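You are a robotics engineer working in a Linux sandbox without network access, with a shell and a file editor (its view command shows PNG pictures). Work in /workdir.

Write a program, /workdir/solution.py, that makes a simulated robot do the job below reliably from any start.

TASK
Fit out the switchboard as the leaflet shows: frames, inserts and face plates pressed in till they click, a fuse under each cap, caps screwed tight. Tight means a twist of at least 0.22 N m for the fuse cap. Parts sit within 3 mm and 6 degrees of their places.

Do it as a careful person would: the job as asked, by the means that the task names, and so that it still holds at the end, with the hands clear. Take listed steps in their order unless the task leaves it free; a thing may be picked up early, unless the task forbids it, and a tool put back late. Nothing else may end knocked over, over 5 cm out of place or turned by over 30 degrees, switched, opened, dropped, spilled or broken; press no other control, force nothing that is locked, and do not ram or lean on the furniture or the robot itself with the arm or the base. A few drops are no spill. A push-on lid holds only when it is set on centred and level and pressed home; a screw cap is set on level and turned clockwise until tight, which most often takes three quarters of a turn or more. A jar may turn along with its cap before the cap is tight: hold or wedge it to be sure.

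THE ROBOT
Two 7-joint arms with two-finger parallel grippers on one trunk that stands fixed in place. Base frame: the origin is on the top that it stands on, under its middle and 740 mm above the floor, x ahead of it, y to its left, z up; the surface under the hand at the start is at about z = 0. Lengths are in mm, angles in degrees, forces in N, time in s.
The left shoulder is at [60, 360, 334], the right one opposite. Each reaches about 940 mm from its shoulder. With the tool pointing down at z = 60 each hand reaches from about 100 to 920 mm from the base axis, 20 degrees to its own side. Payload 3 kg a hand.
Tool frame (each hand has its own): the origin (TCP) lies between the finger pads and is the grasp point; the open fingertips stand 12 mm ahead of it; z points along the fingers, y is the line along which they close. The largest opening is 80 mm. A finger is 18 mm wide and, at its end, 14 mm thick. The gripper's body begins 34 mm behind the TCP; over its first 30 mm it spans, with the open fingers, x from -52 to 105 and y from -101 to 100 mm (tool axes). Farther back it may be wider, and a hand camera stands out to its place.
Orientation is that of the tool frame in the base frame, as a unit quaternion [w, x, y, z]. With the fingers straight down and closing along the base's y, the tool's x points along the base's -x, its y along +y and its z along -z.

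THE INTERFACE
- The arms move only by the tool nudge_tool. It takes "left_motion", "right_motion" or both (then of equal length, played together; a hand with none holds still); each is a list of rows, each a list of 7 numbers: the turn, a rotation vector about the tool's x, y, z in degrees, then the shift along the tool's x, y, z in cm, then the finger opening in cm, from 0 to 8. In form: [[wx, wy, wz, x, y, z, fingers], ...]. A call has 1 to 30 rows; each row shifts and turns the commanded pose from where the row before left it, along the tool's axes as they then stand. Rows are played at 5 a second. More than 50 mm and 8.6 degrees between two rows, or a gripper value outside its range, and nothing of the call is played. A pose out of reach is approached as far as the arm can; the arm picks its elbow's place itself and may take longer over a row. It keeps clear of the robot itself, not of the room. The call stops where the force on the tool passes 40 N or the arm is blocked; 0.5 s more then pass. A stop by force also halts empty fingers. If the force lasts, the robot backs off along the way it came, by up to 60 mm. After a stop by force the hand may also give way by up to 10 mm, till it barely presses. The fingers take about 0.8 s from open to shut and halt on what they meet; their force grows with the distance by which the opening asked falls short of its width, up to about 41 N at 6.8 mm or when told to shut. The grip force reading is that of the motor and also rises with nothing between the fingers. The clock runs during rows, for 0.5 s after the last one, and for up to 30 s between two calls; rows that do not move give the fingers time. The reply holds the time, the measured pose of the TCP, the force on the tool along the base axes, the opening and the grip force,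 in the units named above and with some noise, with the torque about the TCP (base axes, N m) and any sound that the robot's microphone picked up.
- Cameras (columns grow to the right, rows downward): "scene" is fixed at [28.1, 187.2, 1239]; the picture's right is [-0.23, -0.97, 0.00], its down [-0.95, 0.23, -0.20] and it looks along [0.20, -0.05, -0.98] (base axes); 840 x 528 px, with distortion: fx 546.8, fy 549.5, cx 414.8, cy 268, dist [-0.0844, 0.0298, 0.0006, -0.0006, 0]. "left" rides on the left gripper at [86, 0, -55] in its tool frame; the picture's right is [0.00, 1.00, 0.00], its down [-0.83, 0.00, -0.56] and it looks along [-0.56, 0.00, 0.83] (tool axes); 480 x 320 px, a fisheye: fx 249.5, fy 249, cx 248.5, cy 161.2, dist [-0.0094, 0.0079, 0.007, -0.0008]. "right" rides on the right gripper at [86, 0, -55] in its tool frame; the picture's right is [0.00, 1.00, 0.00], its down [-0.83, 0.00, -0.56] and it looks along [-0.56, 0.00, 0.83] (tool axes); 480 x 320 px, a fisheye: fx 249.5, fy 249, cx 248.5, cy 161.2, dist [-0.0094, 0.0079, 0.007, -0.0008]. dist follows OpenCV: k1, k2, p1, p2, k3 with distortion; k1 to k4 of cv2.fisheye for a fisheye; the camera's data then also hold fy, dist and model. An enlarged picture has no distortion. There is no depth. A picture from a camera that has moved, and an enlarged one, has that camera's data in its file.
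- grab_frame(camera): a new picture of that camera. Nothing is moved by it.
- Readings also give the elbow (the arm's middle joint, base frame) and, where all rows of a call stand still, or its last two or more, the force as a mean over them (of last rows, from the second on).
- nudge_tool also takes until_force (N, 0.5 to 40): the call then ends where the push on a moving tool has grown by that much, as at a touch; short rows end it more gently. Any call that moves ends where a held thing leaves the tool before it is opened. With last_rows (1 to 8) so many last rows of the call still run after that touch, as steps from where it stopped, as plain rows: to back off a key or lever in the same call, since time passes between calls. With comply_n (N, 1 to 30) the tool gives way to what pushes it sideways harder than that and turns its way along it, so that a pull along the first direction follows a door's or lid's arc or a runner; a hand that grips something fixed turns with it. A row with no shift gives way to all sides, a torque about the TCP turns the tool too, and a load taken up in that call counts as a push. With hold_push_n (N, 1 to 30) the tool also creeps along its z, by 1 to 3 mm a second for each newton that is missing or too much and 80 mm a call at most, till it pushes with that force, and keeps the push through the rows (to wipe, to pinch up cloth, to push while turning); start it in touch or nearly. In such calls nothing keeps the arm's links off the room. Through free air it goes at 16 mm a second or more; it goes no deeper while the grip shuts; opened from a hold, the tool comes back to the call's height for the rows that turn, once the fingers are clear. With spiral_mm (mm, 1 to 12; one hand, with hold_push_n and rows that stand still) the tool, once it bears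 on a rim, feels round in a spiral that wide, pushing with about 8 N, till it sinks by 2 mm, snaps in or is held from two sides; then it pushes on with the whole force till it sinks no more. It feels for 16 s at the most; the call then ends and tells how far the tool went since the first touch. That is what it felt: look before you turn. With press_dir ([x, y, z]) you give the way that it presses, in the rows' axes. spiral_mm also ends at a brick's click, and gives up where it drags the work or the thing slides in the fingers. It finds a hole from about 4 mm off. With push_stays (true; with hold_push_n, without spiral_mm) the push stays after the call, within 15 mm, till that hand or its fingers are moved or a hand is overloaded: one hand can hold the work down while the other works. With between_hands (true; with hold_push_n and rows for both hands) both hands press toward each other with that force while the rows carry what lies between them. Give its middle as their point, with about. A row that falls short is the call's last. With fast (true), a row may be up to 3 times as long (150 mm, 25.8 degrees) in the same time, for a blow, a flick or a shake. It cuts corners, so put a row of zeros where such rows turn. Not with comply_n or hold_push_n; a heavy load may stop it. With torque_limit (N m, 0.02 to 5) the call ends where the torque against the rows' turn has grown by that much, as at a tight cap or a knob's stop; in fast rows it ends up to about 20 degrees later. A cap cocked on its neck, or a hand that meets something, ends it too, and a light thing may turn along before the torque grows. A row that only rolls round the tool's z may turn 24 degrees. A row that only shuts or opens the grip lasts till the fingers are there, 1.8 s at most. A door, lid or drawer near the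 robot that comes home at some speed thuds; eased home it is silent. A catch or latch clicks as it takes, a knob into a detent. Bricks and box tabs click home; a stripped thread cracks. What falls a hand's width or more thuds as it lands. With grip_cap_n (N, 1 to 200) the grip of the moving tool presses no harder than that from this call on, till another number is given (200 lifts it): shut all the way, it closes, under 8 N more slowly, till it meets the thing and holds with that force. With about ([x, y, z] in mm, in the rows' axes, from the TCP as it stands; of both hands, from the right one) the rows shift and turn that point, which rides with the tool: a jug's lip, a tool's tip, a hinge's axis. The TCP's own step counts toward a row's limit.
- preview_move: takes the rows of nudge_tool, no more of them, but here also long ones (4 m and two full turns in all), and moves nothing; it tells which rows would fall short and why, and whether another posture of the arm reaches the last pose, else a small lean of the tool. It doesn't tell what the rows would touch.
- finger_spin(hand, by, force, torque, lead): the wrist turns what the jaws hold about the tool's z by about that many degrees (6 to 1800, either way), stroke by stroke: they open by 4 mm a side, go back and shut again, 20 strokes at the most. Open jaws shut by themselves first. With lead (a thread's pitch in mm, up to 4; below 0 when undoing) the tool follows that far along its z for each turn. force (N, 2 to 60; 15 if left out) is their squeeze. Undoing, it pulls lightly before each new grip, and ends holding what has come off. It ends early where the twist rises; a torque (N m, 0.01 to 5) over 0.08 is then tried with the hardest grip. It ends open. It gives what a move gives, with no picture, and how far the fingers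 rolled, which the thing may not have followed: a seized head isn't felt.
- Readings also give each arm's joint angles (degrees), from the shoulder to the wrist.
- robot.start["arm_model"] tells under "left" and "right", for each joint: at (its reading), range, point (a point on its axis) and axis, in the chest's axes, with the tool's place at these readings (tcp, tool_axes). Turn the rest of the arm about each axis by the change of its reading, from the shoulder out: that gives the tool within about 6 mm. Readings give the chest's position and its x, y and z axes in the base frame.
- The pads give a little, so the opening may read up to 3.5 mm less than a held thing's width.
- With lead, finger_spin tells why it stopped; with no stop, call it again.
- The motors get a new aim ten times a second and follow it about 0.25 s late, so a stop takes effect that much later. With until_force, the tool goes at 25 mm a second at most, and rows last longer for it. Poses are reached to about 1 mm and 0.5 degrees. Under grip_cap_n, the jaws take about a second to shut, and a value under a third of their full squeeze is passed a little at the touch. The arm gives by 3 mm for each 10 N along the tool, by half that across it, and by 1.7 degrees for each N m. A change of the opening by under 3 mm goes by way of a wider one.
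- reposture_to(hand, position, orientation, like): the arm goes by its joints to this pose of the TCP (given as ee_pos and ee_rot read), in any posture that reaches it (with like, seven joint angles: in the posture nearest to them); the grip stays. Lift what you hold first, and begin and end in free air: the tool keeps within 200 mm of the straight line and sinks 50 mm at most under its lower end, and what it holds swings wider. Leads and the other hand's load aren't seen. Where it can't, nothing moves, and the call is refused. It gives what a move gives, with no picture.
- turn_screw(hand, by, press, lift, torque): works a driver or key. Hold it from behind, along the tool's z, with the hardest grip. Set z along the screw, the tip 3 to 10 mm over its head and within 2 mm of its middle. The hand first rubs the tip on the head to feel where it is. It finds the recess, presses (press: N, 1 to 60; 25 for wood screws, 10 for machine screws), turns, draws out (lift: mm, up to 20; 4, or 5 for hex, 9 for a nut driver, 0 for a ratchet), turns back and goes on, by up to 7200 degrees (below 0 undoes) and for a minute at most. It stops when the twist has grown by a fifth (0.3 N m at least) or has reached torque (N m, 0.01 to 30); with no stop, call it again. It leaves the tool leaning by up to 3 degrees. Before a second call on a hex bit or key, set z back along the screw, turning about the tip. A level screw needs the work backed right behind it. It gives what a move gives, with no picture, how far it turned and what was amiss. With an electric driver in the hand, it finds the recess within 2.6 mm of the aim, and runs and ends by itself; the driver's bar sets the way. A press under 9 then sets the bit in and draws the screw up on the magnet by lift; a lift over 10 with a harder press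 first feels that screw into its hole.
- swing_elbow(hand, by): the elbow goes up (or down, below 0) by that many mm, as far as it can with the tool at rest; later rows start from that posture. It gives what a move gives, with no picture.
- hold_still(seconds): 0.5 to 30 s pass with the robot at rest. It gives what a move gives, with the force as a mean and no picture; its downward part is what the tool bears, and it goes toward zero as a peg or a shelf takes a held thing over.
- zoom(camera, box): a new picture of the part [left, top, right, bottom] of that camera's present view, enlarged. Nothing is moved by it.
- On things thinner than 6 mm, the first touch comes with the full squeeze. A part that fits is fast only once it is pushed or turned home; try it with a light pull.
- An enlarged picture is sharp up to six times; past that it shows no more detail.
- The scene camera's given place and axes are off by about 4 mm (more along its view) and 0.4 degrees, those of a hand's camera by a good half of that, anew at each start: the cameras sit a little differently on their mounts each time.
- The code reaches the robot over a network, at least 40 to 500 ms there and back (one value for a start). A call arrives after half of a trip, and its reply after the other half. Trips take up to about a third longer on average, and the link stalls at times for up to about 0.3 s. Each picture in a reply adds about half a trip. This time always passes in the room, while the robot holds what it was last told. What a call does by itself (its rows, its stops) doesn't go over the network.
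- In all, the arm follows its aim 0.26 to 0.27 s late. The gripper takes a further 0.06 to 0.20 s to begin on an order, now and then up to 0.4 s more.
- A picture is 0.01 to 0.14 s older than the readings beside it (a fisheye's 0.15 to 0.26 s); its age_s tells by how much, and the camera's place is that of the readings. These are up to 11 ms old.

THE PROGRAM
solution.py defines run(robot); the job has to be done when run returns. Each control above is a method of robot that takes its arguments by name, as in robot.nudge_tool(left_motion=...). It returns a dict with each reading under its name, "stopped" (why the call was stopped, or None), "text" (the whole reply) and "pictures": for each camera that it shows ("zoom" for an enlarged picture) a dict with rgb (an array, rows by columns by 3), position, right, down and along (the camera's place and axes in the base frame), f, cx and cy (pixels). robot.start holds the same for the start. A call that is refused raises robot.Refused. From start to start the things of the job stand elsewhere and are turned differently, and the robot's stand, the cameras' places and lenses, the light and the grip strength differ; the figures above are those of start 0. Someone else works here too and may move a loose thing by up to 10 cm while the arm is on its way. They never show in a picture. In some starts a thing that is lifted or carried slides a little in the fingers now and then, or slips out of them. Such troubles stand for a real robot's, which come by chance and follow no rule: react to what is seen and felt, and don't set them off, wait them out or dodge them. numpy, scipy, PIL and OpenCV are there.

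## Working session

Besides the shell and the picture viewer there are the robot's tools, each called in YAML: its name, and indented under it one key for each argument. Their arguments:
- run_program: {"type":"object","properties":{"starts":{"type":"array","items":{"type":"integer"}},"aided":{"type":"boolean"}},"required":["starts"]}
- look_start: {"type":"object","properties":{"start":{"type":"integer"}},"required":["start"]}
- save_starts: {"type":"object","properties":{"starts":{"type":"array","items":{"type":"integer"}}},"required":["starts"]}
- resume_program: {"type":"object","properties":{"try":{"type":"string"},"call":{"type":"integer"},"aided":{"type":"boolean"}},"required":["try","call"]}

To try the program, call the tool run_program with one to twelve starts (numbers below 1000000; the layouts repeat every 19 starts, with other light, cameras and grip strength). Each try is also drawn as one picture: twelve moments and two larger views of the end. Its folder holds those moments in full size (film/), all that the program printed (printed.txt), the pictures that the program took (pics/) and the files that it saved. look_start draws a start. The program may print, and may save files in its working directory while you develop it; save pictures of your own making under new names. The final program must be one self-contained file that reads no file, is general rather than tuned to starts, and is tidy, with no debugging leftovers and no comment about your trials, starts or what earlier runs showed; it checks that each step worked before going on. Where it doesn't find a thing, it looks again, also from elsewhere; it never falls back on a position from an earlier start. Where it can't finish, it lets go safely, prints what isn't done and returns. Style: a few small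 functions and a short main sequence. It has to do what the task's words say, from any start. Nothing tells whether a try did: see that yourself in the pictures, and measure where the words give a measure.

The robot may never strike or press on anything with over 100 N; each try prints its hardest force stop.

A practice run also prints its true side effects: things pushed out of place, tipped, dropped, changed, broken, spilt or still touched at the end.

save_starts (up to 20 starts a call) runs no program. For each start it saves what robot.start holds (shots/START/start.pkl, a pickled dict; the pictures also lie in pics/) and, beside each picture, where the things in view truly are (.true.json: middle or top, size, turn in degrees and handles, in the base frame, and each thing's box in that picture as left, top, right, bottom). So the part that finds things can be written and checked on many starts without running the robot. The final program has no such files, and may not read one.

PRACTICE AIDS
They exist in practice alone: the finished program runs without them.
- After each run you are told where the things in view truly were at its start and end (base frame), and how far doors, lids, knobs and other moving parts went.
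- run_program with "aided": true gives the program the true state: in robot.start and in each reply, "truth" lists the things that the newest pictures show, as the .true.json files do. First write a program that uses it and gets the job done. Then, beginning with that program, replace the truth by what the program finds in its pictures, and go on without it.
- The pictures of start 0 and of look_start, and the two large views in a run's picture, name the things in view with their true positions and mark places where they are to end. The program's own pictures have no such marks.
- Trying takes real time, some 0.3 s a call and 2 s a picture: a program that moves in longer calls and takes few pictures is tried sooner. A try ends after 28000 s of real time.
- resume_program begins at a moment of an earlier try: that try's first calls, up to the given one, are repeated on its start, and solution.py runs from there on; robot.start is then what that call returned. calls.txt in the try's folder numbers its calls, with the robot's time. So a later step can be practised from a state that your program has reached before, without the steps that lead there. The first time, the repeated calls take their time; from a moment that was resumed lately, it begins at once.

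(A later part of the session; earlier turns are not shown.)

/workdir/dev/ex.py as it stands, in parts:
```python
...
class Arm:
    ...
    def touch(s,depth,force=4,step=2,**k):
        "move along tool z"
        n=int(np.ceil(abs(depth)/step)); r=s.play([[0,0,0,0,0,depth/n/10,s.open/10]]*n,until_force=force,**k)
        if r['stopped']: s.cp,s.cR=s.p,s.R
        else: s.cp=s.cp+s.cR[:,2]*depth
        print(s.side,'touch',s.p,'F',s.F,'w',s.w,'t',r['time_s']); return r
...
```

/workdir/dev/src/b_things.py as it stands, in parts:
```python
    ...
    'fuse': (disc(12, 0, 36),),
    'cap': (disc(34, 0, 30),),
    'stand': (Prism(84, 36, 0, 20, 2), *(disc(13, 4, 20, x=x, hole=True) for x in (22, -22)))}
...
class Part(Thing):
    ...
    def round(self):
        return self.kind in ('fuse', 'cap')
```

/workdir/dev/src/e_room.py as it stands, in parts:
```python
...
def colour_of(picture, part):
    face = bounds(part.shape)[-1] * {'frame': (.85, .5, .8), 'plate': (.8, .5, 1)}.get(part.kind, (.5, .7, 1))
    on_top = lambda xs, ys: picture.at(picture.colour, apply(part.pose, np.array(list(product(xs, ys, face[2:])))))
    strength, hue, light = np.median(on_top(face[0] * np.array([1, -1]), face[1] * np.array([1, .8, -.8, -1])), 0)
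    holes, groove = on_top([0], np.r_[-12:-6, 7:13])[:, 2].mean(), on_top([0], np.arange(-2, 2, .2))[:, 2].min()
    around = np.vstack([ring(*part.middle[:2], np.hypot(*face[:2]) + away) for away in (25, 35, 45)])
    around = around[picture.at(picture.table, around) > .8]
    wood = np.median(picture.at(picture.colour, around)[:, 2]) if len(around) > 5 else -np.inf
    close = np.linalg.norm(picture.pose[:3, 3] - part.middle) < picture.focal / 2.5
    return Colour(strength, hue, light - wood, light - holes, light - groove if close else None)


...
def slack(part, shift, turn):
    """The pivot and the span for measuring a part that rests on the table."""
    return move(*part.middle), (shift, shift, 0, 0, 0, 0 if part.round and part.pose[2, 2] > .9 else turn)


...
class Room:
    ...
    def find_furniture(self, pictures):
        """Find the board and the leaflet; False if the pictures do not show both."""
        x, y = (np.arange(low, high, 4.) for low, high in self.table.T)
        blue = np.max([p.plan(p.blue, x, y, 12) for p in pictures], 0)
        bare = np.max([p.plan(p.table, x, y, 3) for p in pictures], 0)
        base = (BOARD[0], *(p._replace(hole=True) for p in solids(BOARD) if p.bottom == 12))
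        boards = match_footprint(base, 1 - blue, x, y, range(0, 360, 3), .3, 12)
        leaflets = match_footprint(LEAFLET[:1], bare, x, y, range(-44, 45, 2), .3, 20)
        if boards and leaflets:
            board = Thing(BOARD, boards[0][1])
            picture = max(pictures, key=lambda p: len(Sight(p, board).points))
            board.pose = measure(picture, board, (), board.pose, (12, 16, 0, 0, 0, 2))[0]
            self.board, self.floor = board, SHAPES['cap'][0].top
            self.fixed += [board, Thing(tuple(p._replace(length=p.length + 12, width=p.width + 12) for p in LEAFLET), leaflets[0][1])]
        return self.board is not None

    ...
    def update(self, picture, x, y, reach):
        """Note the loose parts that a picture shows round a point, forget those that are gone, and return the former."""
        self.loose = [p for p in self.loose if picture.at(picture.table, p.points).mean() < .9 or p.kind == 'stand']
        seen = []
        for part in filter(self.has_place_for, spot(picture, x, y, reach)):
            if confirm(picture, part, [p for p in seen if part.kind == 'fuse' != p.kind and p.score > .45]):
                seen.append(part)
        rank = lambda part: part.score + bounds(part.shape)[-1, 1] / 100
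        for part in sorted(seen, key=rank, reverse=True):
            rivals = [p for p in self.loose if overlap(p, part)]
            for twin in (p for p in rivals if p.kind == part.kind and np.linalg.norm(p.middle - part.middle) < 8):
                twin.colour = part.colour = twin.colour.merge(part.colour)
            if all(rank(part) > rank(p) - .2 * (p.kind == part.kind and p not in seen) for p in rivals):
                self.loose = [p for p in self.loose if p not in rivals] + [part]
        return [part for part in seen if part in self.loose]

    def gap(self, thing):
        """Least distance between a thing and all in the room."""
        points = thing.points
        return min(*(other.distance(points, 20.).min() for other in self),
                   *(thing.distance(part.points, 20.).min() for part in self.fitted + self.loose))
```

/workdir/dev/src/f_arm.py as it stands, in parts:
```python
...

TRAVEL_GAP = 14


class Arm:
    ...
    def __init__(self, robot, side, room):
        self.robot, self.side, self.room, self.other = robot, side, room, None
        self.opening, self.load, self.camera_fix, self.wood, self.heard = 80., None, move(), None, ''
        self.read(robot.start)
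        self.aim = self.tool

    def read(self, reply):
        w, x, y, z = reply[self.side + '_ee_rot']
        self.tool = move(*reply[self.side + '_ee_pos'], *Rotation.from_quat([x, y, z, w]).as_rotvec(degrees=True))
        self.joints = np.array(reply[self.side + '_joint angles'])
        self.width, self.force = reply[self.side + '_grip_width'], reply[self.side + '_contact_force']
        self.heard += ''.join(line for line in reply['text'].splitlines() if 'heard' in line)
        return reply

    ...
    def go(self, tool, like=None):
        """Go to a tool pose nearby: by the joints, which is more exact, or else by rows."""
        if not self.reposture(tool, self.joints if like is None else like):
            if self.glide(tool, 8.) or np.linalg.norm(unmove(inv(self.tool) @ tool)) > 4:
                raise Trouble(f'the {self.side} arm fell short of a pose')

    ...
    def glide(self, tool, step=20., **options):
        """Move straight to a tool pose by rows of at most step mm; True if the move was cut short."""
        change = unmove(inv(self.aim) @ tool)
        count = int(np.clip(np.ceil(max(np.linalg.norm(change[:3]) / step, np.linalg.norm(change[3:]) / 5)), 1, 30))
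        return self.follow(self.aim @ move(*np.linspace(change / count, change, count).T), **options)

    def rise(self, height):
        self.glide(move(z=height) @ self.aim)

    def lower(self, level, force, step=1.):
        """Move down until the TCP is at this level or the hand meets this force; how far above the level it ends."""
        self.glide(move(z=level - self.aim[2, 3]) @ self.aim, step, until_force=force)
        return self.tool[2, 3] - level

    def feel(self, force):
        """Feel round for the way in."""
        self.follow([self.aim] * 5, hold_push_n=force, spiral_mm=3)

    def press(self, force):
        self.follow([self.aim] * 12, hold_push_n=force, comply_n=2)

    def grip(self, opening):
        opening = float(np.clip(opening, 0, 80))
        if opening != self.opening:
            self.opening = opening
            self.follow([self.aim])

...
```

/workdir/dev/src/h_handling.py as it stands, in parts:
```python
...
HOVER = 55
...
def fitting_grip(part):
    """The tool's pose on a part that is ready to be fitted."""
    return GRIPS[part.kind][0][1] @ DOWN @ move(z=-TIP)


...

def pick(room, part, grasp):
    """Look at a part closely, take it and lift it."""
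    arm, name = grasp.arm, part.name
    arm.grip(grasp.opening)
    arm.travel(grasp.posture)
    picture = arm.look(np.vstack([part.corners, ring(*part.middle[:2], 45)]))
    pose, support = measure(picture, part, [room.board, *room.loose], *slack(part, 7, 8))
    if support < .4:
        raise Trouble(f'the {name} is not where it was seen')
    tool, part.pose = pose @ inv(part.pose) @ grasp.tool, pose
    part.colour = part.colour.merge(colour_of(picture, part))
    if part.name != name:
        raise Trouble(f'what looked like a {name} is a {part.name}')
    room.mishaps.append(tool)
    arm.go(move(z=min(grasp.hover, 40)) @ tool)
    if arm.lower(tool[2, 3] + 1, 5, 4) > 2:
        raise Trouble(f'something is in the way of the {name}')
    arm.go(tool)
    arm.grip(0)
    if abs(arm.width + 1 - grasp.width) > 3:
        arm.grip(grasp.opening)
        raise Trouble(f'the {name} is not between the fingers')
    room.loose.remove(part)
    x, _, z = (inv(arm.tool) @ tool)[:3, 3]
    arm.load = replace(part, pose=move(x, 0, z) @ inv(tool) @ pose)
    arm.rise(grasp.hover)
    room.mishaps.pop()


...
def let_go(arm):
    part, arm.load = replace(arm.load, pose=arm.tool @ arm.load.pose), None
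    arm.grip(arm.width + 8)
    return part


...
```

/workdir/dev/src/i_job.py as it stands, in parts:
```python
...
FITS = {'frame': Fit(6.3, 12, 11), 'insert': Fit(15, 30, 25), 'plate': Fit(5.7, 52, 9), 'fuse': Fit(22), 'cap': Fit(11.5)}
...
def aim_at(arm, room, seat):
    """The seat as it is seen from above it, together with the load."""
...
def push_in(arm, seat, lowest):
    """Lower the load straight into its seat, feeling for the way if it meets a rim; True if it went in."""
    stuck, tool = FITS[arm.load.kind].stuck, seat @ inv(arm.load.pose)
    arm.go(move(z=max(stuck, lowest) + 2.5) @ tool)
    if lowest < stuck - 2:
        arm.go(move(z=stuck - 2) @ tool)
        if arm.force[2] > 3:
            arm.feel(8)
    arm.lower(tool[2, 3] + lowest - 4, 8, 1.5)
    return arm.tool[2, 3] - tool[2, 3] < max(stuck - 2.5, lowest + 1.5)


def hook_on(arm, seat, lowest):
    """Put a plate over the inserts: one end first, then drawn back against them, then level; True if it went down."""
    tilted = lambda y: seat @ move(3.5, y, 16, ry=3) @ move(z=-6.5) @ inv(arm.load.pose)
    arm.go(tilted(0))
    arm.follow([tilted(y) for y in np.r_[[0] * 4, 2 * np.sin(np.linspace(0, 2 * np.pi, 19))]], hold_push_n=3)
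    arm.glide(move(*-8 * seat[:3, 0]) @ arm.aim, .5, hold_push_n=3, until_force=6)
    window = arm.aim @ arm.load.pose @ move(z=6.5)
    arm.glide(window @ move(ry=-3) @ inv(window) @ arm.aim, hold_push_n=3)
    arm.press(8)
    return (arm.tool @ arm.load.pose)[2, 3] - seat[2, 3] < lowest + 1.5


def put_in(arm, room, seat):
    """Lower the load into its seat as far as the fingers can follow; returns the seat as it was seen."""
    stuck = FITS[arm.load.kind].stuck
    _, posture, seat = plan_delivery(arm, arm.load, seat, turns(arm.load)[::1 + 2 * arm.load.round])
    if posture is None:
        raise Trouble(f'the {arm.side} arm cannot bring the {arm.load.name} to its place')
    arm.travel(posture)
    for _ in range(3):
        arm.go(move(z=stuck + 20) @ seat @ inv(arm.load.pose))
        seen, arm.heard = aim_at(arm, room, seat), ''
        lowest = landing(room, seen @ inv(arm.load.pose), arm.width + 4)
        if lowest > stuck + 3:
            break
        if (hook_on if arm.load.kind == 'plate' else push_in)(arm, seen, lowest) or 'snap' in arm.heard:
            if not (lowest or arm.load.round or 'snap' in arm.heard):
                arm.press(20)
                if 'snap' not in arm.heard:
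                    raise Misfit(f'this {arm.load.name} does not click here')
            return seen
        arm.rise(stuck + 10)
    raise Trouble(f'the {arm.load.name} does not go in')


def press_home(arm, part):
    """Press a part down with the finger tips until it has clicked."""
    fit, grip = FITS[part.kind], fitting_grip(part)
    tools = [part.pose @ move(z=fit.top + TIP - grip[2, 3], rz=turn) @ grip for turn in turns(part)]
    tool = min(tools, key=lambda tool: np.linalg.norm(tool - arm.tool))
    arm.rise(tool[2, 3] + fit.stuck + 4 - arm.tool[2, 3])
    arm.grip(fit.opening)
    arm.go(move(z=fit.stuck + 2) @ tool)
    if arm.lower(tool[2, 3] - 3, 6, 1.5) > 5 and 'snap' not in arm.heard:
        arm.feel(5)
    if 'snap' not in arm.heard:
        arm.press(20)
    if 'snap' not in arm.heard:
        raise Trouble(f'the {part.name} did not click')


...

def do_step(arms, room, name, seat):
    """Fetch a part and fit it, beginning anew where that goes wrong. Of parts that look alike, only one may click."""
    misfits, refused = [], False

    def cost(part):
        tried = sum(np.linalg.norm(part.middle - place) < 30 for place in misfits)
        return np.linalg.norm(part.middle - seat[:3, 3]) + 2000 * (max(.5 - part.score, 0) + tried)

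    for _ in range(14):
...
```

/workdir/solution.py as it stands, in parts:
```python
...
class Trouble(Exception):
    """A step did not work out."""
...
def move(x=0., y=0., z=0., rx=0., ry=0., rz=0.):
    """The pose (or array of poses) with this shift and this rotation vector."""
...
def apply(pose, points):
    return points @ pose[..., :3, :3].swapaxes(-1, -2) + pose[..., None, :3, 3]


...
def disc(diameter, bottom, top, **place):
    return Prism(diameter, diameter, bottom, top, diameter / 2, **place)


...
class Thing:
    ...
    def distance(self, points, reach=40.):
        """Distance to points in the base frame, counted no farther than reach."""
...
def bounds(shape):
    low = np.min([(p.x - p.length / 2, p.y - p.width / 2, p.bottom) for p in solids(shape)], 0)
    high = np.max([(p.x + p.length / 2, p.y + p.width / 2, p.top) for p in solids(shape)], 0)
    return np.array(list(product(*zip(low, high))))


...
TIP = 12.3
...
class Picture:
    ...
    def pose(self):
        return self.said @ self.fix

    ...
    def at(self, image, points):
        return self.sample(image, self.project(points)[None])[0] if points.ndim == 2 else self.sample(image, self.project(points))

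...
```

View /tmp/m.png

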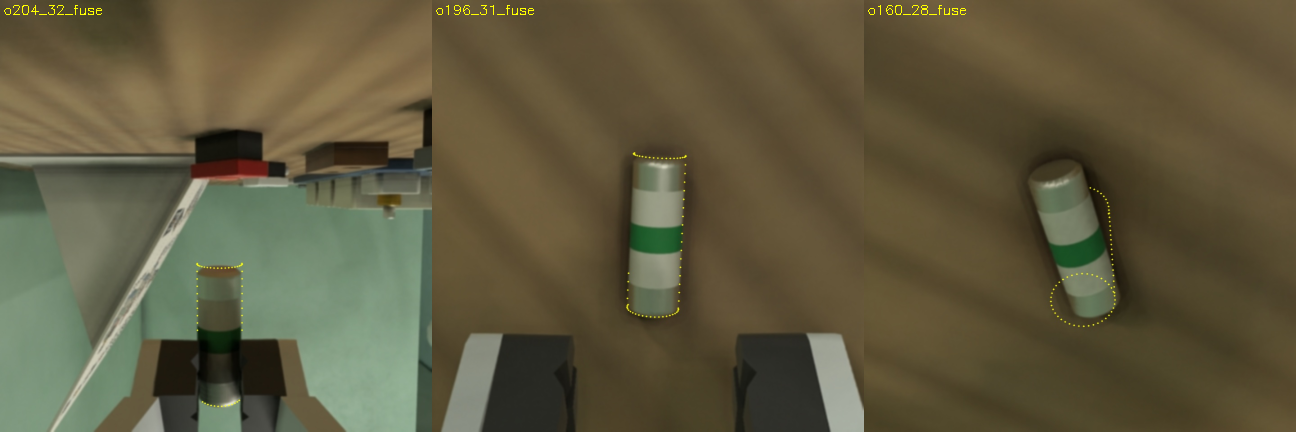

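```bash
cd /workdir/dev/src; python - <<'E'
import re
def sub(f,a,b):
    s=open(f).read(); assert s.count(a)==1,(f,a,s.count(a)); open(f,'w').write(s.replace(a,b))
sub('b_things.py',"'cap': (disc(34, 0, 30),),","'cap': (disc(34, 0, 28), disc(30, 0, 30)),")
sub('e_room.py',"SHAPES['cap'][0].top","SHAPES['cap'][-1].top")
sub('e_room.py','''        """Least distance between a thing and all in the room."""
        points = thing.points
        return min(*(other.distance(points, 20.).min() for other in self),''','''        """Least distance between a thing and all in the room."""
        points = thing.points
        return min(points[:, 2].min() + 1, *(other.distance(points, 20.).min() for other in self),''')
sub('e_room.py',"""    holes, groove = on_top""","""    if part.kind == 'fuse':
        light = picture.at(picture.colour, apply(part.pose, np.outer((10, 26, 36), (0, 0, 1))))[:, 2].max()
    holes, groove = on_top""")
sub('e_room.py',"rank = lambda part: part.score + bounds(part.shape)[-1, 1] / 100","rank = lambda part: part.score + bounds(part.shape)[-1, 1] / 100 + .1 * (not part.upright)")
sub('e_room.py',"0 if part.round and part.pose[2, 2] > .9 else turn","0 if part.round and part.upright else turn")
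sub('b_things.py',"""        return self.kind in ('fuse', 'cap')
""","""        return self.kind in ('fuse', 'cap')

    @property
    def upright(self):
        return self.pose[2, 2] > .9
""")
sub('f_arm.py',"""    def grip(self, opening):""","""    def spin(self, by):
        \"\"\"Turn a cap on its thread; True if it got tight.\"\"\"
        reply = self.read(self.robot.finger_spin(hand=self.side, by=by, force=20, torque=CAP_TORQUE, lead=np.sign(by) * 2.))
        self.opening, self.aim = self.width, self.tool
        return 'rose to the torque' in (reply['stopped'] or '')

    def grip(self, opening):""")
sub('f_arm.py',"TRAVEL_GAP = 14\n","TRAVEL_GAP = 14\nCAP_TORQUE = .32\n")
s=open('i_job.py').read()
a=s.index('def press_home'); b=s.index('def do_step')
s=s[:a]+'''def squared_up(arm, part):
    """The fitting grip on a part that is nearest to the tool's pose."""
    tools = part.pose @ move(rz=np.arange(0, 360, 1 if part.round else 180)) @ fitting_grip(part)
    return min(tools, key=lambda tool: np.linalg.norm(tool[:3, :3] - arm.tool[:3, :3]))


def press_home(arm, part):
    """Press a part down with the finger tips; True once it has clicked."""
    fit = FITS[part.kind]
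    tool = move(z=fit.top + TIP - fitting_grip(part)[2, 3]) @ squared_up(arm, part)
    arm.rise(tool[2, 3] + fit.stuck + 4 - arm.tool[2, 3])
    arm.grip(fit.opening)
    arm.go(move(z=fit.stuck + 2) @ tool)
    if arm.lower(tool[2, 3] - 3, 6, 1.5) > 5 and not arm.clicked:
        arm.feel(5)
    if not arm.clicked:
        arm.press(20)
    arm.rise(fit.stuck + 4)
    return arm.clicked


def screw_tight(arm, cap, height):
    """Screw a cap down from this height; True if it got tight, and low on its neck. If not, it is undone."""
    tool = squared_up(arm, cap)
    arm.go(move(z=height) @ tool)
    if any(arm.spin(1800) for _ in range(4)) and arm.tool[2, 3] - tool[2, 3] < 2.5:
        return True
    arm.spin(-1440)
    return False


def install(arm, room, seat):
    """Fit the load to the board, or else take it out again."""
    seen = put_in(arm, room, seat)
    load, tool, width = arm.load, arm.tool, arm.width
    part = let_go(arm)
    height, part.pose = part.pose[2, 3] - seen[2, 3], seen
    if part.kind == 'fuse' or (screw_tight(arm, part, height) if part.round else arm.clicked or press_home(arm, part)):
        room.fitted.append(replace(part, pose=seat))
        return arm.rise(HOVER)
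    arm.grip(width + 8)
    arm.glide(tool, 2., until_force=6)
    arm.load = load
    arm.grip(0)
    raise Trouble(f'the {part.name} does not hold')


'''+s[b:]
s=s.replace("'snap' not in arm.heard","not arm.clicked").replace("'snap' in arm.heard","arm.clicked")
s=s.replace("seen, arm.heard = aim_at(arm, room, seat), ''","seen, arm.clicked = aim_at(arm, room, seat), False")
s=s.replace("""    arm.go(move(z=max(stuck, lowest) + 2.5) @ tool)
""","""    approach(arm, move(z=max(stuck, lowest) + 2.5) @ tool)
""")
s=s.replace("    arm.go(tilted(0))\n","    approach(arm, tilted(0))\n")
open('i_job.py','w').write(s)
sub('f_arm.py',"self.wood, self.heard = 80., None, move(), None, ''","self.wood, self.clicked = 80., None, move(), None, False")
sub('f_arm.py',"self.heard += ''.join(line for line in reply['text'].splitlines() if 'heard' in line)","self.clicked |= any('heard' in line and 'snap' in line for line in reply['text'].splitlines())")
sub('h_handling.py',"""    arm.go(move(z=min(grasp.hover, 40)) @ tool)
    if arm.lower(tool[2, 3] + 1, 5, 4) > 2:
        raise Trouble(f'something is in the way of the {name}')
    arm.go(tool)
""","""    approach(arm, tool)
""")
sub('h_handling.py',"""def pick(room""","""def approach(arm, tool):
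    \"\"\"Come down to a tool pose from right above it, ready to stop at a touch.\"\"\"
    arm.go(move(z=np.clip(arm.aim[2, 3] - tool[2, 3], 0, 40)) @ tool)
    if arm.lower(tool[2, 3] + 1, 5, 4) > 2:
        raise Trouble(f'something is in the way of the {arm.side} hand')
    arm.go(tool)


def pick(room""")
E
cd /workdir; dev/build; grep -n "heard" solution.py
```

```text
1383 solution.py
655:        self.clicked |= any('heard' in line and 'snap' in line for line in reply['text'].splitlines())
```

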